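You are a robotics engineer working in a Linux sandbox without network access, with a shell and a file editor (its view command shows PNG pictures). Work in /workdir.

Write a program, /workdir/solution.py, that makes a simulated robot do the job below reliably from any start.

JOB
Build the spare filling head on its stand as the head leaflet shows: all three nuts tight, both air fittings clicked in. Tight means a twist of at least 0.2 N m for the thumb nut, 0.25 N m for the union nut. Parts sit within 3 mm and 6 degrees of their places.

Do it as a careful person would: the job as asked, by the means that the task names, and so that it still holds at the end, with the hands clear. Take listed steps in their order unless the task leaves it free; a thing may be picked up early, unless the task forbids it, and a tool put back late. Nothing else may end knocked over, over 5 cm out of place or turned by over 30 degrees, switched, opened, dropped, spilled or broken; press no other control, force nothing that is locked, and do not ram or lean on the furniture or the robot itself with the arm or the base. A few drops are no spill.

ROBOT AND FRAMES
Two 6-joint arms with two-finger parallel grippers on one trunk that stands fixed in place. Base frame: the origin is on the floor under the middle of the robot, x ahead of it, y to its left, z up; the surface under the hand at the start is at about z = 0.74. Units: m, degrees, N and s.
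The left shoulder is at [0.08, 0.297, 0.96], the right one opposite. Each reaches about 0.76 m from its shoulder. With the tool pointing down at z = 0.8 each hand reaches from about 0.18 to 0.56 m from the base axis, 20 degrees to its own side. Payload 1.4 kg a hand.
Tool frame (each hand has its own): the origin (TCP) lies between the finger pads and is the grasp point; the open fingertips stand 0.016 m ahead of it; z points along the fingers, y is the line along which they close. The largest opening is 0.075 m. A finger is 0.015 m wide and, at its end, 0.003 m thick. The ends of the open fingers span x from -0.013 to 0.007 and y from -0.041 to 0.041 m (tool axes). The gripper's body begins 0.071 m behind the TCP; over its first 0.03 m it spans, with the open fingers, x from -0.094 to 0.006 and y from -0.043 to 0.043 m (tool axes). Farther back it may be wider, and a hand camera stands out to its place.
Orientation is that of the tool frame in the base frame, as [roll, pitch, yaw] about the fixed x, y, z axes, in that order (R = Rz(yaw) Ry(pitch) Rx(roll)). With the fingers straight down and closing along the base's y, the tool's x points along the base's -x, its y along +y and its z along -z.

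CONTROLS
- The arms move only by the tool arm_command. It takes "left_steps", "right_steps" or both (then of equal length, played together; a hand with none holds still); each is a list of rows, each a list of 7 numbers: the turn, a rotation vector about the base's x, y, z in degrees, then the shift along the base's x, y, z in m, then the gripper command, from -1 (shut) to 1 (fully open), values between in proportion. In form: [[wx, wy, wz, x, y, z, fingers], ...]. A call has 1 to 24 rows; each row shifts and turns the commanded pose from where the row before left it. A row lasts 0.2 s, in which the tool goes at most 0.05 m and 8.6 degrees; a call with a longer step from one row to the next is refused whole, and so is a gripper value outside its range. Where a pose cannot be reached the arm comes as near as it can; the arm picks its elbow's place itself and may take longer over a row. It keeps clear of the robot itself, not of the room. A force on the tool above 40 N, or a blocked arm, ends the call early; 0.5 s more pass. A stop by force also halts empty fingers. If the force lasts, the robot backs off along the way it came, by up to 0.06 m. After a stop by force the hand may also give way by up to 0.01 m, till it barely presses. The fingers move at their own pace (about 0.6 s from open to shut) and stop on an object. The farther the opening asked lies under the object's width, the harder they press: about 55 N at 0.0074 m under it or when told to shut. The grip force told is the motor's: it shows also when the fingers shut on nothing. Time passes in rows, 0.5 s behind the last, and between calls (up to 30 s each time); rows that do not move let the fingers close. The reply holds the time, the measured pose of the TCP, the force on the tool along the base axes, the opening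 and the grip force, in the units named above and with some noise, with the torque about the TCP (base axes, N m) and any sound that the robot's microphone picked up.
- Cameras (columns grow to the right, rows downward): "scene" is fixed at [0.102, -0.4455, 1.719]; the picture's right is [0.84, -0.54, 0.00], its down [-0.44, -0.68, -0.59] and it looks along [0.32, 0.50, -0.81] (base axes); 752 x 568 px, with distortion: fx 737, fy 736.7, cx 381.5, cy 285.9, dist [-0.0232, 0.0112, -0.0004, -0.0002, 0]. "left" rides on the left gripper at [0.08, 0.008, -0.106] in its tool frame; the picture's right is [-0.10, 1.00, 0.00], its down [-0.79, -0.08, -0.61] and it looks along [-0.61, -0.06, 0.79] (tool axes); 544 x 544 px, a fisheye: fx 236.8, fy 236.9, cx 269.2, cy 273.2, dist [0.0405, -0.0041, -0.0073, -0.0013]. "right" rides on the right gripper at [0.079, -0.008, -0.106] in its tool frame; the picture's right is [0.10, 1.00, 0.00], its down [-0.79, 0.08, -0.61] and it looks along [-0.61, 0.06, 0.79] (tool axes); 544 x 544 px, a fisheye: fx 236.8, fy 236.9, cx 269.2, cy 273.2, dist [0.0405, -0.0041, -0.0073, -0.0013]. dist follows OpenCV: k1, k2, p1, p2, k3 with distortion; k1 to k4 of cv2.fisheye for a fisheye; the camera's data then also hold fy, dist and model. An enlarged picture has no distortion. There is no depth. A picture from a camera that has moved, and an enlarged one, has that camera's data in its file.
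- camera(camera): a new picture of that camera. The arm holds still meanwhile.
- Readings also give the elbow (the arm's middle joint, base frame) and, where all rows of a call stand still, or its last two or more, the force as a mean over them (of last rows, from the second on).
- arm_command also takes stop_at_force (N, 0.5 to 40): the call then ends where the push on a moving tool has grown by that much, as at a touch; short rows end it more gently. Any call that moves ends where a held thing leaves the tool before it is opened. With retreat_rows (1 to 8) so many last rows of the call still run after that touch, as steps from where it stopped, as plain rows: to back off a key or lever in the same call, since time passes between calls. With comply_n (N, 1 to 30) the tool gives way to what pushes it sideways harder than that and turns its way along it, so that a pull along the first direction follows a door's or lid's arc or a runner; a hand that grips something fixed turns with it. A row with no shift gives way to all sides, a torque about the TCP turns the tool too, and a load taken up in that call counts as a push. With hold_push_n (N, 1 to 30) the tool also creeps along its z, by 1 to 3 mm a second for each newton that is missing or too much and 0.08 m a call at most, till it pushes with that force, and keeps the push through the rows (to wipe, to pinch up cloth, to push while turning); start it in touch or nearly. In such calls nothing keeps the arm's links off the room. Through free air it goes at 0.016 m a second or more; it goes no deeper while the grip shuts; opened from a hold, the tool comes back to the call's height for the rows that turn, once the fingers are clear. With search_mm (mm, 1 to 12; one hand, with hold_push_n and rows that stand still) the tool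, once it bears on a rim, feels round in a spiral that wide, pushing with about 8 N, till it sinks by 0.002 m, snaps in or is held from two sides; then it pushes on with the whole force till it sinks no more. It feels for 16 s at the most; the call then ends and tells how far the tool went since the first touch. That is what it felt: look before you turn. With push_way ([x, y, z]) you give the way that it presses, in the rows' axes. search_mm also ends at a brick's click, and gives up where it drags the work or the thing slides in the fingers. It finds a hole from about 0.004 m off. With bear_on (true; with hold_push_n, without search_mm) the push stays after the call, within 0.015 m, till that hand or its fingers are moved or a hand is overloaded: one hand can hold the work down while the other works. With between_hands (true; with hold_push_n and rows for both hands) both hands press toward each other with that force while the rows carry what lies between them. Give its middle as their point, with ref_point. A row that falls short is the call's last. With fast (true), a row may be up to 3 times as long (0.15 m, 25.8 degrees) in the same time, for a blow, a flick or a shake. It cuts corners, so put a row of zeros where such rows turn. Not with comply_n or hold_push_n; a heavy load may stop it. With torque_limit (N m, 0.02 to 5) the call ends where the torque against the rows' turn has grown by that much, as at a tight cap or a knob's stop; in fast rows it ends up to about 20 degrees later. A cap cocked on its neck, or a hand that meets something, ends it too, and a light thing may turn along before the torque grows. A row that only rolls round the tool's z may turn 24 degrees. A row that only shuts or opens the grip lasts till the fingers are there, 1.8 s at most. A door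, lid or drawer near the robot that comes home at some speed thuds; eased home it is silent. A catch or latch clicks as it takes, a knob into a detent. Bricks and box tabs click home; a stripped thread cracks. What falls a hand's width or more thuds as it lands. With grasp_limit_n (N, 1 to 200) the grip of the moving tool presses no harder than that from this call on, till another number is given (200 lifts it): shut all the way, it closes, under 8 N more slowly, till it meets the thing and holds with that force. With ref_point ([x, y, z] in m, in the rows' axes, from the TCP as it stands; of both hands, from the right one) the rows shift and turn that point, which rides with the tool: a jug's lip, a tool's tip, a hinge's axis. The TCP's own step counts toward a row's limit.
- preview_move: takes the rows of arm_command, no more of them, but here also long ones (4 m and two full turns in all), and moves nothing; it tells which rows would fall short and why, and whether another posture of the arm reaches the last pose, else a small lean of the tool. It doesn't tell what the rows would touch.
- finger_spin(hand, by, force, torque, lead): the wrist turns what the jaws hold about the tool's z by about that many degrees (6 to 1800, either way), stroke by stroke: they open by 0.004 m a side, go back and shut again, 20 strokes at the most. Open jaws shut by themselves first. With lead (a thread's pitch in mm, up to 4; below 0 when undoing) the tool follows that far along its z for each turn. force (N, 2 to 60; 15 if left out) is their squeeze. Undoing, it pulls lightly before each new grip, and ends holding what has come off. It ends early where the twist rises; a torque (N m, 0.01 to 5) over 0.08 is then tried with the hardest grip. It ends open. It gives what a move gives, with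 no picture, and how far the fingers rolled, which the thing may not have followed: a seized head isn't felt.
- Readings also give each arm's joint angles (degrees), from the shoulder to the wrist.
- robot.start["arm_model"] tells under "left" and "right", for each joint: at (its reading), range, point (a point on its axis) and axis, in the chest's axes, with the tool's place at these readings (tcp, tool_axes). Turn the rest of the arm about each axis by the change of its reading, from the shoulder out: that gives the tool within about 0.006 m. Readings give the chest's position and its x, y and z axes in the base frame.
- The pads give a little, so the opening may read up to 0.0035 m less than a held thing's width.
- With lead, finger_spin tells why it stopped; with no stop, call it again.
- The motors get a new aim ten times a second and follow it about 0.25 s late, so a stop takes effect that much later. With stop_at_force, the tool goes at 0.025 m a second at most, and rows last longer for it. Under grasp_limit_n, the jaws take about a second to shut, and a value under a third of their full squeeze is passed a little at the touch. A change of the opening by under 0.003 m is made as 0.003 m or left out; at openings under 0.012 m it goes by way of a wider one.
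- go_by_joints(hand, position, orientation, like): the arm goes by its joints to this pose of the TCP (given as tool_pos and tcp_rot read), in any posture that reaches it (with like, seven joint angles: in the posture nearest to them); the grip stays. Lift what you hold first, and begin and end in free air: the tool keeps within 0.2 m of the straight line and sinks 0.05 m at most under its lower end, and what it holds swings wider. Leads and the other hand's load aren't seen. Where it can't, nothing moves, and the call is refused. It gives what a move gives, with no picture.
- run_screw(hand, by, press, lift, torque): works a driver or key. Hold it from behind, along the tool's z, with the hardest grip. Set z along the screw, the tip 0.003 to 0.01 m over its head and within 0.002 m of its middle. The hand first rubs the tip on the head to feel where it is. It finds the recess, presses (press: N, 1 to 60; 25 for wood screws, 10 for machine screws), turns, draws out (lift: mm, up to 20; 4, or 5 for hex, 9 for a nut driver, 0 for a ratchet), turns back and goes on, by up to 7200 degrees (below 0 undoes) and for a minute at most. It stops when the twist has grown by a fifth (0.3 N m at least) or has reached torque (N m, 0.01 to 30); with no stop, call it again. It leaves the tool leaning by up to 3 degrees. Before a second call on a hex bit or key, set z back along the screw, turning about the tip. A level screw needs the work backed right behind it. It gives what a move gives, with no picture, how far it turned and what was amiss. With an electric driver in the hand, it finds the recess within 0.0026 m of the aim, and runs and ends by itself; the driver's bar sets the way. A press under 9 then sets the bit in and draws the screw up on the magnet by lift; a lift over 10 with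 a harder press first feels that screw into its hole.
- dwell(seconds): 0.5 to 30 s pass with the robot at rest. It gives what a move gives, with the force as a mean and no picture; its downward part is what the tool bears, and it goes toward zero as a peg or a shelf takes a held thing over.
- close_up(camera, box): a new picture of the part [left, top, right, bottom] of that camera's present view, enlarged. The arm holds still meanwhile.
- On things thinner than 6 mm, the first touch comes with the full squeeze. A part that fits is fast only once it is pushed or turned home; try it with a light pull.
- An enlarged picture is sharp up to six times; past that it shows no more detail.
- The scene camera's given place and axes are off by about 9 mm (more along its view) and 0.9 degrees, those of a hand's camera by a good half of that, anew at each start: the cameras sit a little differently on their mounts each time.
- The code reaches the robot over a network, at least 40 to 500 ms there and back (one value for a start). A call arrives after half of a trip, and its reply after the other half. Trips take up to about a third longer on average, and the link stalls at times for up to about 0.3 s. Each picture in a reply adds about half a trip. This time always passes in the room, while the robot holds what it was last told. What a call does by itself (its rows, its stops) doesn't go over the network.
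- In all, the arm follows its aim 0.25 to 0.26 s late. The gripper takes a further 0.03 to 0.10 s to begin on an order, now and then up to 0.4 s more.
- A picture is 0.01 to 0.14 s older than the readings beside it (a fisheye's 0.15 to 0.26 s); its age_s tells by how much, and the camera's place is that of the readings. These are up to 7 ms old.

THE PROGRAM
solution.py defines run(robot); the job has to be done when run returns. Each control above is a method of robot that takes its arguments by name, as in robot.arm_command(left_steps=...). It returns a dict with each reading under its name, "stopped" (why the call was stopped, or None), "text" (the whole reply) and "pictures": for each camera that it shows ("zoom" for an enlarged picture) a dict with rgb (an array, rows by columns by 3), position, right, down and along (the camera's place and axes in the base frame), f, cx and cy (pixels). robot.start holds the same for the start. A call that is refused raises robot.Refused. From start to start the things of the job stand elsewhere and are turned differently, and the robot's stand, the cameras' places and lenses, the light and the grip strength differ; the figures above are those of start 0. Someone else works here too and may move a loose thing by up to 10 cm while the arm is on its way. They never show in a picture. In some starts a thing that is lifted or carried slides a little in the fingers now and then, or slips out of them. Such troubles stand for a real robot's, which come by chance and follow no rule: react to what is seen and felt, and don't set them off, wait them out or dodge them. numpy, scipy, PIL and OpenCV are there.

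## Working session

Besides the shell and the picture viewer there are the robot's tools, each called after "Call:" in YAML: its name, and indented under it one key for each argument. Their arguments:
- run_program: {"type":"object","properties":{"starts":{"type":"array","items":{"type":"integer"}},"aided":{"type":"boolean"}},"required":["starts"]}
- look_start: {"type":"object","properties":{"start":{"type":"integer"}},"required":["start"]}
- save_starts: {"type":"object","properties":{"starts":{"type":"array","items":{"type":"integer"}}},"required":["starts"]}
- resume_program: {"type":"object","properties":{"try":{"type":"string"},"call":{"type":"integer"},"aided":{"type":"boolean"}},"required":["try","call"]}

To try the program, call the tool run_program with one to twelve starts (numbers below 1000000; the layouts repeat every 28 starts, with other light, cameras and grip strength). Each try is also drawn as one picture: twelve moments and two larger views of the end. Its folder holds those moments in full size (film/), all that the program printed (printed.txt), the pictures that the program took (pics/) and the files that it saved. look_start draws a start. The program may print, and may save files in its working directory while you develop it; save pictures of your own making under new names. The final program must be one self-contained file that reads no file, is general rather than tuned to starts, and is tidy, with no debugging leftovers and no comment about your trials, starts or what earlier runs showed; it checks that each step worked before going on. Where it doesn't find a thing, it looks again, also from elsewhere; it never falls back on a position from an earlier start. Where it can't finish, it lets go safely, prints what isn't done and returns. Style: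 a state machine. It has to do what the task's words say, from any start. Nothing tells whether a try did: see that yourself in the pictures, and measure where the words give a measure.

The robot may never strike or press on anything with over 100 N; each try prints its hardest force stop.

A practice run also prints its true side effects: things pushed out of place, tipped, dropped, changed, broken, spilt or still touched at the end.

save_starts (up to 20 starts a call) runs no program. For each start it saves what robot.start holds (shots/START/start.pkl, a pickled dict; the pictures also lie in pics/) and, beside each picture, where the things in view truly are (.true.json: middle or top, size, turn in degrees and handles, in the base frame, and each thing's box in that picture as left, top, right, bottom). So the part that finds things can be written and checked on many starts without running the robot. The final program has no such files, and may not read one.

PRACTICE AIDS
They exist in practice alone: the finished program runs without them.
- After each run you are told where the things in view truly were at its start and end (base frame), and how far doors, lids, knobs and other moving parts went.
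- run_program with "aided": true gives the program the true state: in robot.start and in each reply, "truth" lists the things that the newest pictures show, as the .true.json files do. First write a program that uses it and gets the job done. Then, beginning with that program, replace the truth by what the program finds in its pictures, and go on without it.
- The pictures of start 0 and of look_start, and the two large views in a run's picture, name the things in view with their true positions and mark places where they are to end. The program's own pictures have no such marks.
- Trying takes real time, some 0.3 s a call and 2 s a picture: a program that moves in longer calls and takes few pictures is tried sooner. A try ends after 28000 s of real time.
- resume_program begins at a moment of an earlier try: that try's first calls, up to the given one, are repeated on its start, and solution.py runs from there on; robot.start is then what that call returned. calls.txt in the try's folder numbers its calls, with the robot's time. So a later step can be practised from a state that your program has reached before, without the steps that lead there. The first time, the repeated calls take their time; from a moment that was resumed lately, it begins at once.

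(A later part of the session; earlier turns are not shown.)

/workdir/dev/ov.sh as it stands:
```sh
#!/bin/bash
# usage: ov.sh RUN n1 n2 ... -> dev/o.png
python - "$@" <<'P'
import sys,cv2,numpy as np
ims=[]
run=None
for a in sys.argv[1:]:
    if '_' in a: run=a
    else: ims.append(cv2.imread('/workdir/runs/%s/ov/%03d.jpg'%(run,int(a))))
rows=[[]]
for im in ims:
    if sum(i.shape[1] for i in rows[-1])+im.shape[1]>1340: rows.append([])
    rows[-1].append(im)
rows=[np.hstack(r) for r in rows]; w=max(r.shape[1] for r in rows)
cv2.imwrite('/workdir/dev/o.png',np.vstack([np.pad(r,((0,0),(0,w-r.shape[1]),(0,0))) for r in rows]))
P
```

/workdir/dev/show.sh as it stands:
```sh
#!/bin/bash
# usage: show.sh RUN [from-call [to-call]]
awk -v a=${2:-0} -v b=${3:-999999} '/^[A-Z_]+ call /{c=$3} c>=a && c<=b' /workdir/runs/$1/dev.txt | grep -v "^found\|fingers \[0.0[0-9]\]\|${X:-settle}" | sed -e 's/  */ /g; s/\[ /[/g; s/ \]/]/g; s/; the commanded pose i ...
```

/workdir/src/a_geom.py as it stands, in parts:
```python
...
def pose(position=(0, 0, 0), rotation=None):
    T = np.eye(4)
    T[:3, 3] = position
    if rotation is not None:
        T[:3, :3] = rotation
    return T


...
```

Call:
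run_program:
  starts: [0,1,5,7,11,16]
  aided: true

```text
start 0: the program ran to its end; ended at 2115 s after 1522 calls; force stops 0; side effects: none; picture: runs/024_start0/film.png
truly, at the start (base frame, m): drip dish middle [0.557, -0.096, 0.749], turned 171.0 degrees; buffer middle [0.402, 0.273, 0.746], turned -84.0 degrees; buffer middle [0.493, 0.273, 0.746], turned 1.0 degrees; carrier plate middle [0.313, 0.089, 0.748], turned -92.0 degrees; valve body middle [0.429, -0.318, 0.779], turned 57.0 degrees; nozzle liner middle [0.53, 0.497, 0.791], turned -167.0 degrees; valve stem middle [0.285, 0.477, 0.789], turned -171.0 degrees; valve spring middle [0.448, -0.021, 0.753], turned -109.0 degrees; valve gasket middle [0.355, -0.17, 0.75], turned -90.0 degrees; air cylinder middle [0.547, -0.222, 0.764], turned 103.0 degrees; cap gripper middle [0.585, 0.17, 0.78], turned -110.0 degrees; photo eye middle [0.382, 0.212, 0.763], turned -123.0 degrees; thumb nut middle [0.42, 0.085, 0.75], turned -170.0 degrees; thumb nut middle [0.436, 0.173, 0.75], turned -118.0 degrees; union nut middle [0.621, -0.345, 0.757], turned -31.0 degrees; blue air fitting middle [0.431, 0.22, 0.748], turned -166.0 degrees
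truly, at the end (base frame, m): drip dish middle [0.515, 0.085, 0.757], turned -89.0 degrees; carrier plate middle [0.515, 0.119, 0.838], turned -90.0 degrees; valve body middle [0.514, 0.084, 0.824], turned 90.0 degrees; nozzle liner middle [0.514, 0.084, 0.824], turned 148.0 degrees; valve stem middle [0.514, 0.084, 0.844], turned 116.0 degrees; valve spring middle [0.448, -0.021, 0.753], turned -109.0 degrees; valve gasket middle [0.373, -0.16, 0.748], turned -84.0 degrees; air cylinder middle [0.547, -0.222, 0.764], turned 103.0 degrees; cap gripper middle [0.585, 0.17, 0.78], turned -110.0 degrees; photo eye middle [0.382, 0.212, 0.763], turned -123.0 degrees; thumb nut middle [0.515, 0.235, 0.85], turned -173.0 degrees; thumb nut middle [0.515, 0.005, 0.85], turned -132.0 degrees; union nut middle [0.621, -0.345, 0.757], turned -31.0 degrees; blue air fitting middle [0.358, -0.084, 0.748], turned -120.0 degrees; black air fitting middle [0.321, 0.339, 0.747], turned 47.0 degrees; tap plunger middle [0.375, -0.465, 0.758], turned -90.0 degrees
done 9 troubles 10 cpu 343 MB 344

start 1: the program ran to its end; ended at 2104 s after 1476 calls; force stops 0; side effects: none; picture: runs/024_start1/film.png
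truly, at the start (base frame, m): drip dish middle [0.667, -0.241, 0.749], turned -132.0 degrees; buffer middle [0.386, 0.291, 0.746], turned 138.0 degrees; buffer middle [0.527, 0.132, 0.746], turned 126.0 degrees; carrier plate middle [0.3, 0.138, 0.748], turned -93.0 degrees; valve body middle [0.511, -0.062, 0.779], turned -102.0 degrees; nozzle liner middle [0.258, 0.449, 0.791], turned 55.0 degrees; valve stem middle [0.253, 0.376, 0.789], turned -173.0 degrees; valve spring middle [0.268, -0.035, 0.753], turned 121.0 degrees; valve gasket middle [0.31, -0.167, 0.75], turned -88.0 degrees; air cylinder middle [0.39, 0.113, 0.764], turned -76.0 degrees; cap gripper middle [0.531, 0.259, 0.78], turned 31.0 degrees; photo eye middle [0.283, 0.33, 0.763], turned -100.0 degrees; thumb nut middle [0.532, 0.05, 0.75], turned -142.0 degrees; thumb nut middle [0.377, -0.138, 0.75], turned 52.0 degrees; union nut middle [0.382, -0.029, 0.757], turned 1.0 degrees; blue air fitting middle [0.459, 0.196, 0.756], turned 5.0 degrees
truly, at the end (base frame, m): drip dish middle [0.465, 0.085, 0.757], turned -90.0 degrees; buffer middle [0.465, 0.234, 0.824], turned 60.0 degrees; carrier plate middle [0.465, 0.121, 0.838], turned -90.0 degrees; valve body middle [0.465, 0.085, 0.824], turned -90.0 degrees; nozzle liner middle [0.465, 0.086, 0.824], turned -8.0 degrees; valve stem middle [0.464, 0.086, 0.844], turned 138.0 degrees; valve spring middle [0.268, -0.035, 0.753], turned 121.0 degrees; valve gasket middle [0.322, -0.166, 0.749], turned -85.0 degrees; air cylinder middle [0.39, 0.113, 0.764], turned -76.0 degrees; cap gripper middle [0.531, 0.259, 0.78], turned 31.0 degrees; photo eye middle [0.283, 0.33, 0.763], turned -100.0 degrees; thumb nut middle [0.465, 0.005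, 0.85], turned 162.0 degrees; thumb nut middle [0.465, 0.235, 0.85], turned 102.0 degrees; union nut middle [0.382, -0.029, 0.757], turned 1.0 degrees; blue air fitting middle [0.429, -0.101, 0.748], turned -146.0 degrees; black air fitting middle [0.565, 0.389, 0.747], turned -143.0 degrees
done 9 troubles 10 cpu 309 MB 354

start 5: the program ran to its end; ended at 960 s after 717 calls; force stops 0; side effects: none; picture: runs/024_start5/film.png
truly, at the start (base frame, m): drip dish middle [0.755, -0.233, 0.749], turned -78.0 degrees; buffer middle [0.398, 0.483, 0.746], turned 99.0 degrees; buffer middle [0.44, -0.147, 0.746], turned -40.0 degrees; carrier plate middle [0.297, 0.119, 0.748], turned 88.0 degrees; valve body middle [0.518, -0.063, 0.779], turned 124.0 degrees; nozzle liner middle [0.717, 0.499, 0.791], turned -65.0 degrees; valve stem middle [0.363, 0.295, 0.789], turned -54.0 degrees; valve spring middle [0.447, -0.228, 0.753], turned 75.0 degrees; valve gasket middle [0.355, -0.17, 0.75], turned -90.0 degrees; air cylinder middle [0.369, -0.267, 0.764], turned -114.0 degrees; cap gripper middle [0.43, 0.17, 0.78], turned -6.0 degrees; photo eye middle [0.541, 0.485, 0.763], turned -175.0 degrees; thumb nut middle [0.442, 0.094, 0.75], turned -120.0 degrees; thumb nut middle [0.534, -0.295, 0.75], turned -35.0 degrees; union nut middle [0.395, 0.004, 0.757], turned -58.0 degrees; blue air fitting middle [0.62, 0.443, 0.748], turned 125.0 degrees
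truly, at the end (base frame, m): drip dish middle [0.755, -0.233, 0.749], turned -78.0 degrees; buffer middle [0.515, 0.234, 0.824], turned 58.0 degrees; buffer middle [0.516, 0.005, 0.824], turned -26.0 degrees; carrier plate middle [0.297, 0.119, 0.748], turned 88.0 degrees; valve body middle [0.518, -0.063, 0.779], turned 124.0 degrees; nozzle liner middle [0.717, 0.499, 0.791], turned -65.0 degrees; valve stem middle [0.363, 0.295, 0.789], turned -54.0 degrees; valve spring middle [0.447, -0.228, 0.753], turned 75.0 degrees; valve gasket middle [0.355, -0.17, 0.75], turned -90.0 degrees; air cylinder middle [0.369, -0.267, 0.764], turned -114.0 degrees; cap gripper middle [0.43, 0.17, 0.78], turned -6.0 degrees; photo eye middle [0.541, 0.485, 0.763], turned -175.0 degrees; thumb nut middle [0.442, 0.094, 0.75], turned -120.0 degrees; thumb nut middle [0.534, -0.295, 0.75], turned -35.0 degrees; union nut middle [0.395, 0.004, 0.757], turned -58.0 degrees; blue air fitting middle [0.62, 0.443, 0.748], turned 125.0 degrees
done 2 troubles 10 cpu 313 MB 327

start 7: the program ran to its end; ended at 2037 s after 1250 calls; force stops 0; side effects: none; picture: runs/024_start7/film.png
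truly, at the start (base frame, m): drip dish middle [0.476, -0.222, 0.749], turned 39.0 degrees; buffer middle [0.345, 0.453, 0.746], turned 12.0 degrees; buffer middle [0.368, 0.134, 0.746], turned 177.0 degrees; carrier plate middle [0.267, 0.088, 0.748], turned -97.0 degrees; valve body middle [0.594, -0.263, 0.779], turned -75.0 degrees; nozzle liner middle [0.456, 0.426, 0.791], turned 126.0 degrees; valve stem middle [0.29, 0.426, 0.789], turned -73.0 degrees; valve spring middle [0.395, 0.002, 0.753], turned -57.0 degrees; valve gasket middle [0.305, -0.22, 0.75], turned -90.0 degrees; air cylinder middle [0.514, -0.397, 0.764], turned -88.0 degrees; cap gripper middle [0.56, 0.209, 0.78], turned 18.0 degrees; photo eye middle [0.403, 0.179, 0.763], turned 158.0 degrees; thumb nut middle [0.402, 0.08, 0.75], turned -105.0 degrees; thumb nut middle [0.549, 0.004, 0.75], turned -163.0 degrees; union nut middle [0.287, -0.13, 0.757], turned -142.0 degrees; blue air fitting middle [0.421, 0.305, 0.755], turned -56.0 degrees
truly, at the end (base frame, m): drip dish middle [0.464, 0.035, 0.757], turned 90.0 degrees; buffer middle [0.464, -0.045, 0.824], turned -60.0 degrees; carrier plate middle [0.465, 0.07, 0.838], turned -90.0 degrees; valve body middle [0.464, 0.035, 0.824], turned -90.0 degrees; nozzle liner middle [0.464, 0.035, 0.824], turned 62.0 degrees; valve stem middle [0.464, 0.035, 0.844], turned -157.0 degrees; valve spring middle [0.395, 0.002, 0.753], turned -57.0 degrees; valve gasket middle [0.325, -0.209, 0.748], turned -84.0 degrees; air cylinder middle [0.514, -0.397, 0.764], turned -88.0 degrees; cap gripper middle [0.56, 0.209, 0.78], turned 18.0 degrees; photo eye middle [0.403, 0.179, 0.763], turned 158.0 degrees; thumb nut middle [0.465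, -0.045, 0.85], turned -140.0 degrees; thumb nut middle [0.465, 0.185, 0.85], turned -147.0 degrees; union nut middle [0.287, -0.13, 0.757], turned -142.0 degrees; blue air fitting middle [0.421, 0.305, 0.755], turned -56.0 degrees; black air fitting middle [0.355, 0.117, 0.747], turned 153.0 degrees
done 9 troubles 10 cpu 240 MB 372

start 11: the program ran to its end; ended at 2467 s after 1529 calls; force stops 1, the hardest at 40 N; side effects: none; picture: runs/024_start11/film.png
truly, at the start (base frame, m): drip dish middle [0.645, -0.246, 0.749], turned 165.0 degrees; buffer middle [0.312, 0.401, 0.746], turned -99.0 degrees; buffer middle [0.407, 0.085, 0.746], turned 167.0 degrees; carrier plate middle [0.326, 0.165, 0.748], turned -85.0 degrees; valve body middle [0.406, -0.279, 0.779], turned -50.0 degrees; nozzle liner middle [0.606, 0.116, 0.76], turned 65.0 degrees; valve stem middle [0.332, 0.335, 0.789], turned 102.0 degrees; valve spring middle [0.463, 0.005, 0.753], turned 161.0 degrees; valve gasket middle [0.355, -0.12, 0.75], turned -90.0 degrees; air cylinder middle [0.593, -0.156, 0.764], turned -132.0 degrees; cap gripper middle [0.415, 0.266, 0.78], turned 165.0 degrees; photo eye middle [0.338, 0.538, 0.763], turned 115.0 degrees; thumb nut middle [0.371, -0.002, 0.75], turned 94.0 degrees; thumb nut middle [0.32, -0.216, 0.75], turned -98.0 degrees; union nut middle [0.499, -0.106, 0.757], turned -121.0 degrees; blue air fitting middle [0.506, 0.233, 0.756], turned -110.0 degrees
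truly, at the end (base frame, m): drip dish middle [0.515, 0.135, 0.757], turned -90.0 degrees; buffer middle [0.516, 0.055, 0.824], turned -88.0 degrees; carrier plate middle [0.515, 0.17, 0.838], turned -90.0 degrees; valve body middle [0.514, 0.135, 0.824], turned 90.0 degrees; nozzle liner middle [0.515, 0.134, 0.824], turned 173.0 degrees; valve stem middle [0.514, 0.135, 0.844], turned 76.0 degrees; valve spring middle [0.463, 0.005, 0.753], turned 161.0 degrees; valve gasket middle [0.356, -0.116, 0.75], turned -91.0 degrees; air cylinder middle [0.542, -0.19, 0.764], turned -130.0 degrees; cap gripper middle [0.415, 0.266, 0.78], turned 165.0 degrees; photo eye middle [0.338, 0.538, 0.763], turned 115.0 degrees; thumb nut middle [0.515, 0.285, 0.85], turned 145.0 degrees; thumb nut middle [0.515, 0.055, 0.85], turned -58.0 degrees; union nut middle [0.499, -0.106, 0.757], turned -121.0 degrees; blue air fitting middle [0.403, -0.054, 0.756], turned -74.0 degrees; black air fitting middle [0.476, 0.348, 0.747], turned 175.0 degrees
done 9 troubles 10 cpu 307 MB 383

start 16: the program ran to its end; ended at 2146 s after 1389 calls; force stops 0; side effects: none; picture: runs/024_start16/film.png
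truly, at the start (base frame, m): drip dish middle [0.455, -0.296, 0.749], turned 169.0 degrees; buffer middle [0.654, 0.01, 0.746], turned 104.0 degrees; buffer middle [0.363, 0.207, 0.746], turned 176.0 degrees; carrier plate middle [0.373, -0.032, 0.748], turned 87.0 degrees; valve body middle [0.622, -0.105, 0.779], turned -97.0 degrees; nozzle liner middle [0.556, 0.063, 0.799], turned 178.0 degrees; valve stem middle [0.432, 0.146, 0.789], turned 123.0 degrees; valve spring middle [0.444, -0.158, 0.753], turned -141.0 degrees; valve gasket middle [0.401, -0.216, 0.75], turned -90.0 degrees; air cylinder middle [0.556, -0.266, 0.764], turned -54.0 degrees; cap gripper middle [0.354, 0.366, 0.78], turned -40.0 degrees; photo eye middle [0.341, 0.274, 0.748], turned 94.0 degrees; thumb nut middle [0.509, 0.224, 0.75], turned -43.0 degrees; thumb nut middle [0.485, -0.215, 0.75], turned -153.0 degrees; union nut middle [0.519, -0.109, 0.757], turned 28.0 degrees; blue air fitting middle [0.47, 0.034, 0.748], turned -131.0 degrees
truly, at the end (base frame, m): drip dish middle [0.566, 0.035, 0.757], turned -90.0 degrees; carrier plate middle [0.565, 0.07, 0.838], turned -90.0 degrees; valve body middle [0.564, 0.034, 0.824], turned -90.0 degrees; nozzle liner middle [0.564, 0.034, 0.824], turned 180.0 degrees; valve stem middle [0.565, 0.034, 0.844], turned 116.0 degrees; valve spring middle [0.444, -0.158, 0.753], turned -141.0 degrees; valve gasket middle [0.415, -0.21, 0.749], turned -96.0 degrees; air cylinder middle [0.556, -0.266, 0.764], turned -54.0 degrees; cap gripper middle [0.354, 0.366, 0.78], turned -40.0 degrees; photo eye middle [0.341, 0.274, 0.748], turned 94.0 degrees; thumb nut middle [0.565, -0.045, 0.85], turned -69.0 degrees; thumb nut middle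 [0.565, 0.185, 0.85], turned -119.0 degrees; union nut middle [0.52, -0.109, 0.757], turned 28.0 degrees; blue air fitting middle [0.47, 0.034, 0.748], turned -131.0 degrees; black air fitting middle [0.51, 0.47, 0.747], turned -54.0 degrees; tap plunger middle [0.425, -0.515, 0.758], turned -90.0 degrees
done 9 troubles 10 cpu 277 MB 372
```

```bash
cd /workdir; cat > dev/over.sh <<'E'
#!/bin/bash
# usage: over.sh NNN
for d in /workdir/runs/$1_start*; do echo "== $(basename $d)"; awk '/^[A-Z_]+ call /{c=$3} /^[A-Z_]+:|!!|Trace|Error/{sub(/; the commanded pose.*/,""); print c, $0}' $d/dev.txt | cut -c1-${W:-130}; done
E
chmod +x dev/over.sh; dev/over.sh 024
```

```text
== 024_start0
853 GRASP: the valve gasket did not come along
926 GRASP: the valve gasket did not come along
998 GRASP: the valve gasket did not come along
1070 GRASP: the valve gasket did not come along
1144 GRASP: the valve gasket did not come along
1218 GRASP: the valve gasket did not come along
1290 GRASP: the valve gasket did not come along
1363 GRASP: the valve gasket did not come along
1436    !! 1443 {'stopped': 'stopped in row 5 (right hand): the held thing left the tool
1436 GRASP: the right arm stopped in row 5 (right hand): the held thing left the tool
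1507    !! 1517 {'stopped': 'stopped in row 5 (right hand): the held thing left the tool
1507 GRASP: the right arm stopped in row 5 (right hand): the held thing left the tool
== 024_start1
308 REACH: the thumb nut has been moved
884 GRASP: the valve gasket did not come along
952 GRASP: the valve gasket did not come along
1022 GRASP: the valve gasket did not come along
1094 GRASP: the valve gasket did not come along
1165 GRASP: the valve gasket did not come along
1244 GRASP: the valve gasket did not come along
1313 GRASP: the valve gasket did not come along
1392 GRASP: the valve gasket did not come along
1462 GRASP: the valve gasket did not come along
== 024_start11
235 REACH: the air cylinder has been moved
599    !! 705 {'stopped': 'stopped in row 11 (left hand): the force on the tool passed its limit at 40 N (the readings are from af
599 SCREW: the left arm stopped in row 11 (left hand): the force on the tool passed its limit at 40 N (the readings are from after
1011 GRASP: the valve gasket did not come along
1082 GRASP: the valve gasket did not come along
1156 GRASP: the valve gasket did not come along
1231 GRASP: the valve gasket did not come along
1302 GRASP: the valve gasket did not come along
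1373 GRASP: the valve gasket did not come along
1445 GRASP: the valve gasket did not come along
1516 GRASP: the valve gasket did not come along
== 024_start16
797 GRASP: the valve gasket did not come along
873 GRASP: the valve gasket did not come along
944 GRASP: the valve gasket did not come along
1014    !! 1021 {'stopped': 'stopped in row 5 (right hand): the held thing left the tool
1014 GRASP: the right arm stopped in row 5 (right hand): the held thing left the tool
1084    !! 1093 {'stopped': 'stopped in row 5 (right hand): the held thing left the tool
1084 GRASP: the right arm stopped in row 5 (right hand): the held thing left the tool
1156    !! 1164 {'stopped': 'stopped in row 5 (right hand): the held thing left the tool
1156 GRASP: the right arm stopped in row 5 (right hand): the held thing left the tool
1226    !! 1235 {'stopped': 'stopped in row 5 (right hand): the held thing left the tool
1226 GRASP: the right arm stopped in row 5 (right hand): the held thing left the tool
1240 INSERT: the valve gasket is not seen where it should be
1305    !! 1312 {'stopped': 'stopped in row 5 (right hand): the held thing left the tool
1305 GRASP: the right arm stopped in row 5 (right hand): the held thing left the tool
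1374    !! 1384 {'stopped': 'stopped in row 5 (right hand): the held thing left the tool
1374 GRASP: the right arm stopped in row 5 (right hand): the held thing left the tool
== 024_start5
228 CHOOSE: no way to take the drip dish
281 CHOOSE: no way to take the drip dish
335 CHOOSE: no way to take the drip dish
389 CHOOSE: no way to take the drip dish
443 CHOOSE: no way to take the drip dish
497 CHOOSE: no way to take the drip dish
551 CHOOSE: no way to take the drip dish
605 CHOOSE: no way to take the drip dish
659 CHOOSE: no way to take the drip dish
713 CHOOSE: no way to take the drip dish
== 024_start7
489    !! 593 {'stopped': 'stopped in row 10 (right hand): the held thing left the tool
489 SCREW: the right arm stopped in row 10 (right hand): the held thing left the tool
850 GRASP: the valve gasket did not come along
922 GRASP: the valve gasket did not come along
995 GRASP: the valve gasket did not come along
1069    !! 1077 {'stopped': 'stopped in row 4 (right hand): the held thing left the tool
1069 GRASP: the right arm stopped in row 4 (right hand): the held thing left the tool
1081 INSERT: the valve gasket is not seen where it should be
1149    !! 1156 {'stopped': 'stopped in row 5 (right hand): the held thing left the tool
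1149 GRASP: the right arm stopped in row 5 (right hand): the held thing left the tool
1160 INSERT: the valve gasket is not seen where it should be
1229    !! 1238 {'stopped': 'stopped in row 4 (right hand): the held thing left the tool
1229 GRASP: the right arm stopped in row 4 (right hand): the held thing left the tool
1242 INSERT: the valve gasket is not seen where it should be
```

```bash
cd /workdir; X=zzzz dev/show.sh 024_start0 840 935 | grep -v "^ reg\|^ found"; grep -n "fingers" runs/024_start0/dev.txt | tail -22; echo; X=zzzz dev/show.sh 022_start0 0 9999 | grep -v "^ reg\|^ found" | head -50; grep -n "GASKET\|^REST" src/c_models.py
```

```text
RELEASE call 842 t 1313.8
CHECK call 845 t 1317.7
 checked #71 valve stem sup 0.6 0.81/202 off [1.1 -0.7 0.0] [-0.3 -0.5 0.] err [0.1 0.6 0.5] tilt 0 foot 55
CHOOSE call 848 t 1317.7
REACH call 848 t 1317.7 valve gasket left final cost 0.2 tilt 30
 eye_on #72 True sup 0.5 0.90/312 [1.2 2.4 1.0] [1.1 -0.8 -0.0] err [-0.9 -2.5 -1.6] tilt 0 foot 8
GRASP call 853 t 1326.6
 settle left True [-0.4 -0.1 -2.7] -> [-0.0 -0.3 -0.2] [-0.5 0.2 0.2] 0.9s
 eye_on #73 True sup 0.5 0.87/435 [0.6 -0.4 0.0] [-0.3 0.1 -0.] err [-1.6 -2.1 -1.6] tilt 0 foot 8
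 settle left True [0.6 -0.8 -0.1] -> [0.1 -0.1 -0.0] [-0.5 0.6 0.1] 1.2s
 fingers [0.0 200.] 46.5 0.4
 eye_on #74 True sup 0.7 1.04/392 [2.6 4.0 -2.2] [0.5 -0.7 -0.1] err [-4.3 -6.2 1.6] tilt 0 foot 8
 eye_on #75 False sup 0.0 -0.14/373 [-3.2 4.9 -0.4] [-0.0 1.1 0.0] err [-3.5 -5. -23.4] tilt 0 foot 8
GRASP: the valve gasket did not come along
RECOVER call 862 t 1336.2
 eye_on #76 False sup 0.0 -0.14/367 [5.3 -2.3 0.4] [-2.6 -2.9 -0.0] err [-3.5 -5. -23.4] tilt 0 foot 8
SURVEY call 866 t 1348.0
CHOOSE call 921 t 1393.7
REACH call 921 t 1393.7 valve gasket left final cost 0.2 tilt 30
 eye_on #77 True sup 0.5 0.90/313 [1.5 0.7 0.7] [1.2 -0.6 -0.0] err [-1.4 -1.1 -1.2] tilt 0 foot 8
GRASP call 926 t 1413.8
 settle left True [0.3 -0.4 -1.3] -> [0.3 -0.4 -1.3] [-0.0 -0.1 0.0] 0.0s
 eye_on #78 True sup 0.6 0.90/436 [0.6 -0.7 0.7] [-1.1 0.1 -0.0] err [-2. -0.4 -2.] tilt 0 foot 8
 settle left True [0.9 -1.1 -0.6] -> [-0.1 -0.2 -0.3] [-0.8 0.3 -0.1] 1.2s
 fingers [0.0 200.] 46.5 0.1
 eye_on #79 True sup 0.7 1.05/396 [3.0 5.1 -3.1] [1.6 -0.6 0.0] err [-4.1 -5.5 2.1] tilt 0 foot 8
 eye_on #80 False sup 0.0 -0.15/362 [7.2 0.0 -0.0] [-1.0 -1.3 -0.0] err [-3.1 -4.5 -22.3] tilt 0 foot 8
GRASP: the valve gasket did not come along
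RECOVER call 934 t 1422.8
 eye_on #81 False sup 0.1 -0.11/373 [-2.7 3.4 1.0] [-2.8 -2.9 -0.8] err [-3.1 -4.5 -22.3] tilt 0 foot 8
364:   fingers [0.02] 21.0 0.1
374:   fingers [  0.05 200.  ] 46.5 0.4
380:   fingers [0.07] 67.2 0.1
391:   fingers [  0.05 200.  ] 46.5 0.1
397:   fingers [0.07] 67.2 0.0
408:   fingers [  0.05 200.  ] 46.5 0.1
414:   fingers [0.07] 67.2 0.0
425:   fingers [  0.05 200.  ] 46.2 0.5
431:   fingers [0.07] 67.2 0.0
442:   fingers [  0.05 200.  ] 46.2 1.2
448:   fingers [0.07] 67.2 0.1
459:   fingers [  0.05 200.  ] 46.5 0.1
465:   fingers [0.07] 67.2 0.1
476:   fingers [  0.05 200.  ] 46.2 0.9
482:   fingers [0.07] 67.2 0.1
493:   fingers [  0.05 200.  ] 46.2 0.3
499:   fingers [0.07] 67.2 0.1
510:   fingers [  0.05 200.  ] 48.3 12.4
516:   fingers [0.07] 67.2 0.1
527:   fingers [  0.05 200.  ] 48.3 11.9
533:   fingers [0.08] 74.9 0.0
534:   fingers [0.06] 56.0 0.1

REACH call 1086 t 1702.3 valve gasket left final cost 0.2 tilt 30
 eye_on #1 True sup 0.56/312 [0.8 2.5 1.0] [1.0 -0.8 -0.0] err [-0.8 -2.7 -1.5] tilt 0 foot 8
GRASP call 1091 t 1710.5
 settle left True [-2.2 0.7 -3.1] -> [0.8 0.7 -0.5] [0.1 0. 0.0] 4.8s
 eye_on #2 True sup 0.57/419 [1.0 -0.6 -0.1] [-0.1 0.2 0.] err [-1.8 -2.1 -1.4] tilt 0 foot 8
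 settle left True [1.9 0.0 -0.6] -> [0.6 0.0 -0.9] [-0.3 0.5 0.0] 4.1s
 fingers [0.0 200.] 47.9 0.5
CARRY call 1105 t 1726.9
INSERT call 1106 t 1731.5
 measure #3 l 0.53 0.2|r 0.62 1.0|s 0.60 0.9 sup 0.29/526 moved [-7.9 -4.0 -9.0] off [-1.2 -0.2 21.5] [-0.0 0.2 0.] err [257.2 -155.5 -138.1] tilt 0 foot 8
INSERT: the valve gasket is not seen where it should be
RECOVER call 1110 t 1735.0
CARRY call 1110 t 1735.0
INSERT call 1111 t 1738.5
 measure #4 l 0.53 0.3|r 0.62 1.0|s 0.60 1.1 sup 0.30/536 moved [-7.7 -4.5 -8.9] off [-9.3 -4.5 12.6] [-4.1 3.9 0.] err [265.2 -151.4 -129.1] tilt 0 foot 8
 settle left True [0.0 0.5 1.1] -> [0.2 -0.1 0.8] [0.3 -0.2 0.0] 4.8s
 measure #5 l 0.56 0.2|r 0.61 1.2|s 0.60 0.7 sup 0.19/624 moved [-0.5 -2.6 -4.1] off [0.0 0.9 16.1] [-0.3 0.2 -0.] err [255.9 -156.6 -132.6] tilt 0 foot 8
INSERT: the valve gasket is not seen where it should be
RECOVER call 1123 t 1747.2
CARRY call 1123 t 1747.2
SET_DOWN call 1125 t 1756.6
 eye_on #6 False sup 0.06/302 [2.8 -1.2 2.9] [1.3 1.3 0.] err [2.5 4.7 -25.2] tilt 0 foot 8
 press [1.5] [] F [-0.1, 0.6, 1.6] off [252.4 -160.2 -123.6] [0.5 0.3 0.] err [0.6 5.5 9.2] tilt 6 foot 6
RELEASE call 1127 t 1759.4
CHOOSE call 1130 t 1763.3
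REACH call 1130 t 1763.3 valve gasket right final cost 0.2 tilt 35
 eye_on #7 True sup 0.54/289 [-7.1 7.9 -0.4] [-0.0 0.5 0.1] err [1.5 -0.3 -0.9] tilt 0 foot 8
GRASP call 1135 t 1773.0
 settle right False [1.1 -2.6 0.8] -> [1.8 -4.3 4.5] [-0.2 0.0 0.0] 7.9s
 eye_on #8 True sup 0.64/432 [-1.4 -0.2 -0.1] [-0.4 0.3 0.] err [2.9 -0. -0.8] tilt 0 foot 8
 settle right False [0.4 -4.5 4.3] -> [0.5 -1.6 4.7] [0.5 0.3 0.0] 12.0s
 fingers [0.0 200.] 47.9 0.2
CARRY call 1156 t 1806.2
INSERT call 1158 t 1814.4
 measure #9 l 0.59 1.0|r 0.61 1.2|s 0.62 0.6 sup 0.60/492 moved [1.8 -0.2 -0.6] off [4.0 -0.7 13.7] [0.1 -1.3 -0.] err [0. -0.9 -0.2] tilt 1 foot 137
 settle right True [-4.4 1.3 3.2] -> [-0.3 0.0 1.4] [-0.3 0.1 0.1] 6.4s
 measure #10 l 0.59 0.8|r 0.62 1.5|s 0.62 0.6 sup 0.58/489 moved [-0.2 -0.0 0.5] off [-0.3 0.4 16.0] [0.3 0.1 0.] err [0.4 -0.2 -0.6] tilt 0 foot 140
 press [1] [0.] F [-2.9, -2.8, 1.6] off [1.3 -0.0 4.6] [-0.5 -0.6 -0.] err [-0.3 -0.7 0.8] tilt 1 foot 129
 press [2] [0.] F [5.2, 1.8, 2.6] off [-1.7 -0.9 5.1] [0.1 0.1 0.] err [1.7 0.3 -0.6] tilt 0 foot 128
 press [5] [0.6] F [-5.2, -2.8, 7.9] off [1.7 0.7 1.8] [-0.1 -0.4 -0.] err [-1.7 -1.4 2.7] tilt 0 foot 128
RELEASE call 1173 t 1834.4
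CHECK call 1176 t 1839.3
 measure #11 l 0.55 1.2|r 0.63 0.9|s 0.63 0.7 sup 0.67/451 moved [0.2 -0.3 -0.3] off [0.2 -0.3 -0.3] [0.1 -0.4 -0.] err [0.7 -0.4 -0.1] tilt 0 foot 124
SEATED [{'name': 'valve gasket', 'centre': [0.514, 0.085, 0.866], 'size': [0.049, 0.049, 0.005], 'yaw': -60.0, 'tilt': 0, 'foot_top_z': [0.864, 0.869]}]
CHOOSE call 1179 t 1839.3
REACH call 1179 t 1839.3 valve spring left final cost 2.1 tilt 30
 eye_on #12 True sup 0.62/486 [-0.4 3.1 -2.3] [0.1 -0.7 -0.1] err [-0.1 -3.7 2.6] tilt 0 foot 0
GRASP call 1185 t 1851.8
 settle left True [-1.8 -1.5 -3.8] -> [0.1 0.0 -0.2] [-0.2 0.2 -0.] 1.9s
 eye_on #13 True sup 0.62/485 [-0.4 0.4 0.6] [0.7 -0.0 0.0] err [0.3 -4.1 1.9] tilt 0 foot 0
40:REST = Shape(*[Slab(rectangle(7, 60, 0, (x, 0)), 0, 8, LIGHT) for x in (-12, 12)], Slab(rectangle(17, 10), 0, 4, LIGHT))
64:GASKET = Shape(ring(21, 24.4, 5, RED))
```

```bash
cd /workdir; dev/ov.sh 024_start0 72 73 74 75 022_start0 8 9; X=zzzz dev/show.sh 024_start7 1060 1245 | grep -v "^ reg\|^ found" | cut -c1-170; grep -A3 "held thing left" runs/024_start7/calls.txt | head -20 | cut -c1-400
```

```text
CHOOSE call 1065 t 1764.3
REACH call 1065 t 1764.3 valve gasket right final cost 0.4 tilt 30
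 eye_on #81 True sup 0.6 0.91/428 [-1.8 -0.4 -0.0] [-0.1 0.4 -1.4] err [1.1 -0.1 -0.4] tilt 16 foot -3
GRASP call 1069 t 1776.7
 settle right True [-0.1 -0.3 -2.0] -> [-0.2 1. -0.5] [0.3 0.1 -0.1] 2.2s
 eye_on #82 True sup 0.6 0.91/424 [-0.1 -0.4 0.2] [0.0 -0. 0.] err [1.2 0.4 -0.7] tilt 16 foot -3
 settle right True [-0.3 0.5 -0.2] -> [-0.3 0.5 -0.2] [0.3 0.1 -0.1] 0.0s
 fingers [0.0 200.] 48.0 10.5
 eye_on #83 True sup 0.6 0.90/395 [0.3 0.7 0.3] [0.2 -0.3 -0.0] err [1.9 0.6 -1.] tilt 16 foot -2
 !! 1077 {'stopped': 'stopped in row 4 (right hand): the held thing left the tool'}
GRASP: the right arm stopped in row 4 (right hand): the held thing left the tool
RECOVER call 1078 t 1789.2
 eye_on #84 True sup 0.4 0.61/415 [-3.7 1.2 -17.2] [-1.8 -4.1 0.2] err [5.9 -1.8 2.1] tilt 16 foot -3
CARRY call 1079 t 1789.2
INSERT call 1081 t 1799.0
 measure #85 l 0.51 2.2|r 0.57 0.9|s 0.61 0.5 sup 0.2 -0.09/700 moved [-3.3 3.5 -14.4] off [1.8 1.8 21.6] [-0.0 0.0 0.] err [245.6 -147.1 -139.2] tilt 16 foot -3
INSERT: the valve gasket is not seen where it should be
RECOVER call 1085 t 1802.6
 eye_on #86 False sup 0.2 -0.07/390 [1.1 -2.4 -4.9] [0.2 -8.0 3.5] err [245.6 -147.1 -139.2] tilt 16 foot -3
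SURVEY call 1089 t 1816.9
CHOOSE call 1145 t 1874.4
REACH call 1145 t 1874.4 valve gasket right final cost 0.2 tilt 30
 eye_on #87 True sup 0.5 0.90/432 [-1.5 -0.5 -0.2] [0.2 0.7 -0.9] err [1.6 0.4 -0.4] tilt 16 foot -3
GRASP call 1149 t 1887.0
 settle right True [0.5 -1.0 -1.9] -> [-0.2 -0.1 0.7] [0.1 0.1 -0.0] 1.1s
 eye_on #88 True sup 0.6 0.90/426 [0.1 -0.2 0.0] [-0.0 0.1 -0.0] err [1.4 0.6 -0.5] tilt 16 foot -3
 settle right True [-0. -0.3 0.7] -> [-0. -0.3 0.7] [0.0 0.2 -0.0] 0.0s
 fingers [0.0 200.] 48.2 10.9
 eye_on #89 True sup 0.6 0.91/397 [0.5 0.1 0.4] [-0.0 -0.0 -0.0] err [0.8 0.4 -0.9] tilt 16 foot -2
 !! 1156 {'stopped': 'stopped in row 5 (right hand): the held thing left the tool'}
GRASP: the right arm stopped in row 5 (right hand): the held thing left the tool
RECOVER call 1157 t 1898.7
 eye_on #90 True sup 0.3 0.52/403 [-4.3 -0.2 -14.0] [-0.3 -6.9 0.9] err [2.8 2.3 -3.3] tilt 14 foot -3
CARRY call 1158 t 1898.7
INSERT call 1160 t 1908.6
 measure #91 l 0.58 2.0|r 0.57 1.0|s 0.61 0.5 sup 0.1 -0.17/740 moved [-1.0 2.9 -16.4] off [1.9 1.3 22.8] [0.1 0.1 0.] err [242.5 -143.6 -141.3] tilt 14 foot -3
INSERT: the valve gasket is not seen where it should be
RECOVER call 1164 t 1912.2
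 eye_on #92 False sup 0.2 -0.12/402 [0.1 -3.2 8.3] [3.7 2.4 0.0] err [242.5 -143.6 -141.3] tilt 14 foot -3
SURVEY call 1168 t 1925.8
CHOOSE call 1225 t 1984.1
REACH call 1225 t 1984.1 valve gasket right final cost 0.2 tilt 30
 eye_on #93 True sup 0.5 0.90/439 [-0.5 -0.3 -0.2] [-0.1 -0.0 -0.3] err [0.1 0.1 -0.5] tilt 14 foot -3
GRASP call 1229 t 1996.2
 settle right True [0.4 -1.6 -2.5] -> [-0.1 -0.4 -0.9] [0.0 0.2 -0.0] 3.3s
 eye_on #94 True sup 0.5 0.86/436 [-0.3 -0.3 0.3] [-0.2 -0.2 -0.0] err [0.5 0.4 -0.8] tilt 14 foot -3
 settle right True [-0.5 -0.8 -0.6] -> [-0.5 -0.8 -0.6] [-0.1 0.0 -0.0] 0.0s
 fingers [0.0 200.] 48.2 11.4
 eye_on #95 True sup 0.6 0.91/408 [1.0 0.4 0.6] [-1.8 0.0 -0.6] err [0.5 1. -0.5] tilt 15 foot -2
 !! 1238 {'stopped': 'stopped in row 4 (right hand): the held thing left the tool'}
GRASP: the right arm stopped in row 4 (right hand): the held thing left the tool
RECOVER call 1239 t 2010.1
 eye_on #96 True sup 0.5 0.88/413 [-0.3 1.0 -11.5] [-1.2 1.8 0.9] err [0.2 1.1 -1.4] tilt 14 foot -2
CARRY call 1240 t 2010.1
INSERT call 1242 t 2019.9
 measure #97 l 0.55 0.9|r 0.58 0.9|s 0.61 0.5 sup 0.2 -0.13/784 moved [-3.0 1.8 -12.9] off [0.4 1.1 23.3] [0.1 0.3 0.] err [244. -140.4 -141.9] tilt 14 foot -2
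INSERT: the valve gasket is not seen where it should be
```

View /workdir/dev/o.png

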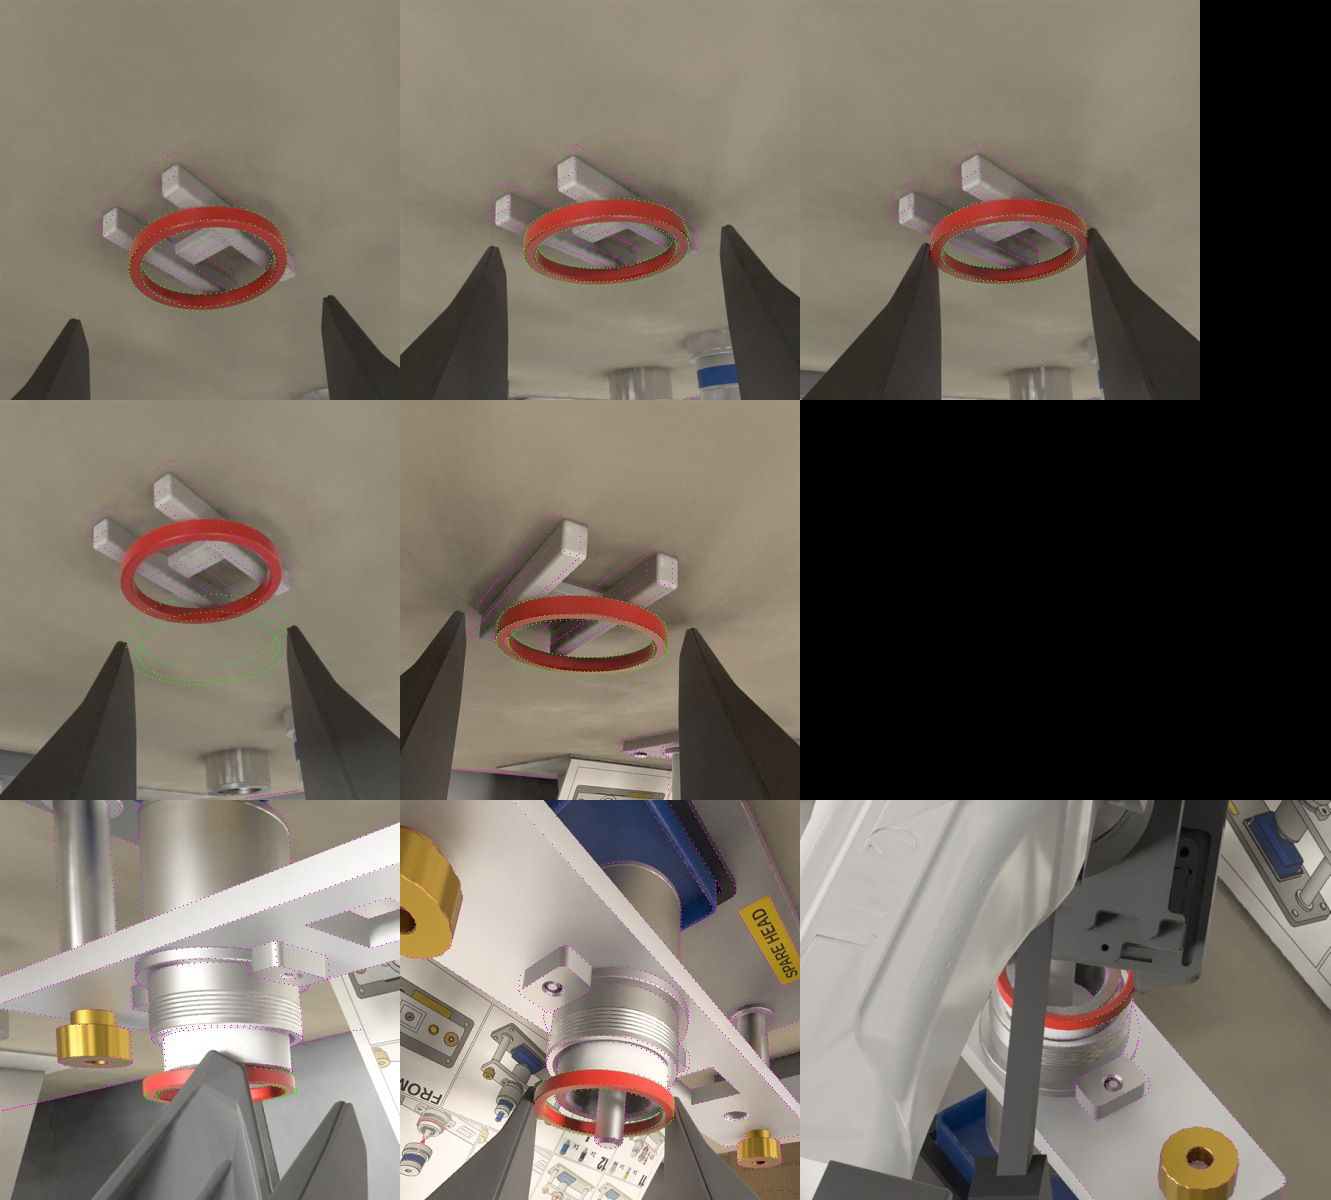

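```bash
cd /workdir; cat src/c_robot.py | head -75; sed -n 44,78p src/c_models.py
```

```text
# --------------------------------------------------------------------------
# The robot's own shape (tool axes, mm)
# --------------------------------------------------------------------------

def finger_section(z):
    """At height z: the finger's far edge in x, and its thickness."""
    heights = [-72, -58, -44, -30, -11, 12, 16]
    return np.interp(z, heights, [-95, -95, -63, -48, -30, -9.5, -5.5]), np.interp(z, heights, [30, 30, 21, 15.5, 7.6, 3.5, 3])


def finger_shape(side):
    def rim(z):
        far, thick = finger_section(z)
        return box((far - 1.2, 7.5), (-0.3 * side, (thick + 1) * side), (z + 1.2 * (z > 15),))
    return Shape(*[Hull(sum(map(rim, heights), []), DARK) for heights in ((16, -11), (-11, -44), (-44, -58, -72))])


def finger_balls():
    """Points on a finger, each with the distance that it should keep."""
    points = []
    for z in (16, 11, 5, -2, -11, -21, -32, -45, -58):
        far, thick = finger_section(z)
        for x in np.linspace(far, 6, 2 + int((6 - far) / (11 - z / 5))):
            points += [(x, y, z, 2.5 - z / 30) for y in np.linspace(0, thick, 2 + int(thick / 16))]
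    return np.array(points) * MM


def balls(radius, a, b=None):
    """Rows of a centre and a radius that fill the way from a to b."""
    count = 1 if b is None else 2 + int(norm(np.subtract(a, b)) / radius)
    return np.hstack([np.linspace(a, a if b is None else b, count), np.full((count, 1), radius)]) * MM


FINGERS = {side: finger_shape(side) for side in (1, -1)}
FINGER_LINES = ([(6, 0.2, 15.7), (6, 2.2, 15.7)], [(5.5, 3.15, 14), (5.5, 7.55, -11), (5.5, 22.8, -48)],
                [(5, 0.1, 16), (-4, 0.1, 16)], [(-9.2, 0.1, 12), (-18.2, 0.1, 1.4), (-47.5, 2.2, -30)])
FINGER_EDGES = {side: Shape(Wire(*[np.array(line) * (1, side, 1) for line in FINGER_LINES])) for side in (1, -1)}
FINGER_BALLS = finger_balls()
PAD = np.array([0, 0, 11.5]) * MM
PALM = Shape(Hull(box((-97, 8), (-47, 47), (-70, -98)), DARK), rod(32, -200, -98, DARK, (-44, 0)))
CAMERA = Shape(Hull(box((-16, 76), (-14, 14), (-116, -132)), DARK), Hull(box((70, 108), (-24, 24), (-102, -140)), DARK))
UPPER_ARM = Shape(Hull(box((-42, 42), (-48, 48), (-45, 305)), LIGHT))
FOREARM = Shape(Hull(box((-35, 35), (-42, 42), (-35, 35)) + box((20, 80), (-42, 42), (25, 95)), DARK),
                Hull(box((60, 282), (-42, 42), (25, 95)), LIGHT))
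WRIST = Shape(Hull(box((0, 108), (-40, 40), (-36, 104)), DARK))
HAND_BALLS = np.vstack([balls(14, (x, -34, -84), (x, 34, -84)) for x in (-84, -64, -44, -24, -4)]
                       + [balls(31, (-44, 0, -110), (-44, 0, -185)), balls(18, (-82, 0, -105)),
                          balls(10, (0, 0, -125), (70, 0, -123)), balls(17, (89, -9, -121), (89, 9, -121))])
TRUNK = Shape(Hull(box((-60, 160), (-460, 460), (835, 890)), DARK), *[rod(48, 890, 1000, DARK, (65, y)) for y in (-298, 298)])
LINK_BALLS = [balls(48, (0, 0, 200), (0, 0, 264)), balls(42, (40, 0, 55), (245, 0, 60)), balls(38, (74, 0, 0), (74, 0, 72))]


def arm_bodies(frames, opening, with_camera=True):
    """The bodies of an arm with these link frames, as they hide things in pictures."""
    T = frames[-1]
    fingers = [Body(shape, T @ pose(EY * side * opening / 2)) for side, shape in FINGERS.items()]
    links = [Body(shape, frame) for shape, frame in zip((UPPER_ARM, FOREARM, WRIST, PALM), frames)]
    return fingers + links + [Body(CAMERA, T)] * with_camera


def both_fingers(opening):
    one = FINGER_BALLS + [0, opening / 2, 0, 0]
    return np.vstack([one, one * [1, -1, 1, 1]])


def arm_balls(frames, opening, load=()):
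    """Centres and radii of balls that hold an arm and its margins, for stacks of link frames."""
    hand = np.vstack([both_fingers(opening), HAND_BALLS + [0, 0, 0, 4 * MM], *load])
    groups = [link + [0, 0, 0, 10 * MM] for link in LINK_BALLS] + [hand]
    return (np.concatenate([apply_each(frame, group[:, :3]) for frame, group in zip(frames, groups)], 1),
            np.concatenate([group[:, 3] for group in groups]))
SURROUNDINGS = Shape(Hull(box((-428, 1300), (-269.5, 430), (-300, -0.2)), NOTHING),
                     Hull(box((-1400, -470), (-38, 450), (-700, 1300)), NOTHING),
                     Hull(box((560, 1000), (-200, 420), (0, 120)), NOTHING),
                     Hull(box((-1400, 1400), (428, 500), (-700, 1300)), NOTHING))

BUFFER = Shape(ring(4.5, 11, 12, BLACK))
DISH = Shape(Slab(rectangle(80, 54, 5), 0, 18, NAVY, [rectangle(76.4, 50.4, 3.2)]),
             Hull(box((-38.2, 38.2), (-25.2, 25.2), (0, 2)), NAVY))
PLATE = Shape(Slab(rectangle(260, 60, 5), 0, 10, LIGHT, [rectangle(33, 29, 0, (WINDOW_X, 0))],
                   [(POST_X, 0, 4.5), (-POST_X, 0, 4.5), (EYE_X, 0, 6.3), (VALVE_X, 0, 24.9)]),
              *[rod(2.3, 10, 16.7, STEEL, (VALVE_X + x, 0)) for x in (-32, 32)])
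THUMB_NUT = Shape(Lathe([(4.2, 0, OCHRE), (7.5, 0), (7.5, 7.4), (12.9, 7.4), (12.9, 19.9), (4.2, 19.9, DARK)]))
VALVE_BODY = Shape(Lathe([(11.3, 0, STEEL), (23, 0), (24.4, 1.5), (24.4, 54.5), (28, 54.5), (28, 58.3), (24.4, 58.3),
                          (24.4, 78.8), (21, 78.8, DARK), (21, 4), (11.3, 4)]),
                   *[Slab(rectangle(14, 22.2, 0, (side * 31.4, 0)), 54.5, 62.5, STEEL, [], [(side * 32.2, 0, 3)])
                     for side in (-1, 1)])
LINER = Shape(Lathe([(6, 0, WHITE), (9, 0), (10.5, 2), (10.5, 16), (19, 16), (20.4, 18), (20.4, 103),
                     (15, 103, LIGHT), (15, 30), (6, 20, DARK)]))
STEM = Shape(Lathe([(0, 0, STEEL), (7.7, 0), (8.7, 1), (8.7, 26), (5, 26), (5, 56.2), (14.2, 56.2), (14.2, 59.6),
                    (5, 59.6), (5, 96.8), (3.8, 98), (0, 98)]))
GASKET = Shape(ring(21, 24.4, 5, RED))
SPRING = Shape(Lathe([(10.4, 0, STEEL), *[(12.4, 5.1 * coil) for coil in range(6)], (10.4, 25.5)]))
SPRING_WIRE = Shape(Coil(11.5, 1.9, [(0, 1.1), (0.76, 2), (4.91, 23.5), (5.67, 24.4)], STEEL))
CYLINDER = Shape(Lathe([(0, 10, LIGHT), (21, 10), (21, 0), (24.5, 0), (24.5, 14), (20, 14), (20, 22, NAVY),
                        (20, 34, LIGHT), (20, 48), (4.3, 48), (4.3, 38), (0, 38)]))
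UNION_NUT = Shape(Lathe([(25, 0, STEEL), (29.2, 0), (29.2, 30.7), (28.6, 33.8), (20.5, 33.8), (20.5, 30.5),
                         (25, 30.5)]))
PHOTO_EYE = Shape(Lathe([(0, 0, STEEL), (5, 0), (5.9, 1), (5.9, 20), (8.3, 20), (8.3, 23.7), (7.35, 23.7, YELLOW),
                         (7.35, 43.8), (5.5, 45.9), (0, 45.9)]))
CAP_GRIPPER = Shape(Slab(rectangle(42, 38), 58.8, 63.3, LIGHT), Slab(rectangle(31.8, 27.8), 22, 58.8, LIGHT),
                    Slab(rectangle(31.8, 27.8), 63.3, 80, LIGHT, [], [(0, 0, 3.3)]),
                    *[Slab(rectangle(10.7, 22, 0, (x, 0)), 0, 22, BROWN) for x in (-9.7, 9.7)])
BLACK_FITTING = fitting(2.9, 7, BLACK)
BLUE_FITTING = fitting(3.9, 8, BLUE)
SHELVES = (TABLE, STAND, HOLDER, REST, PLATE, DISH)
```

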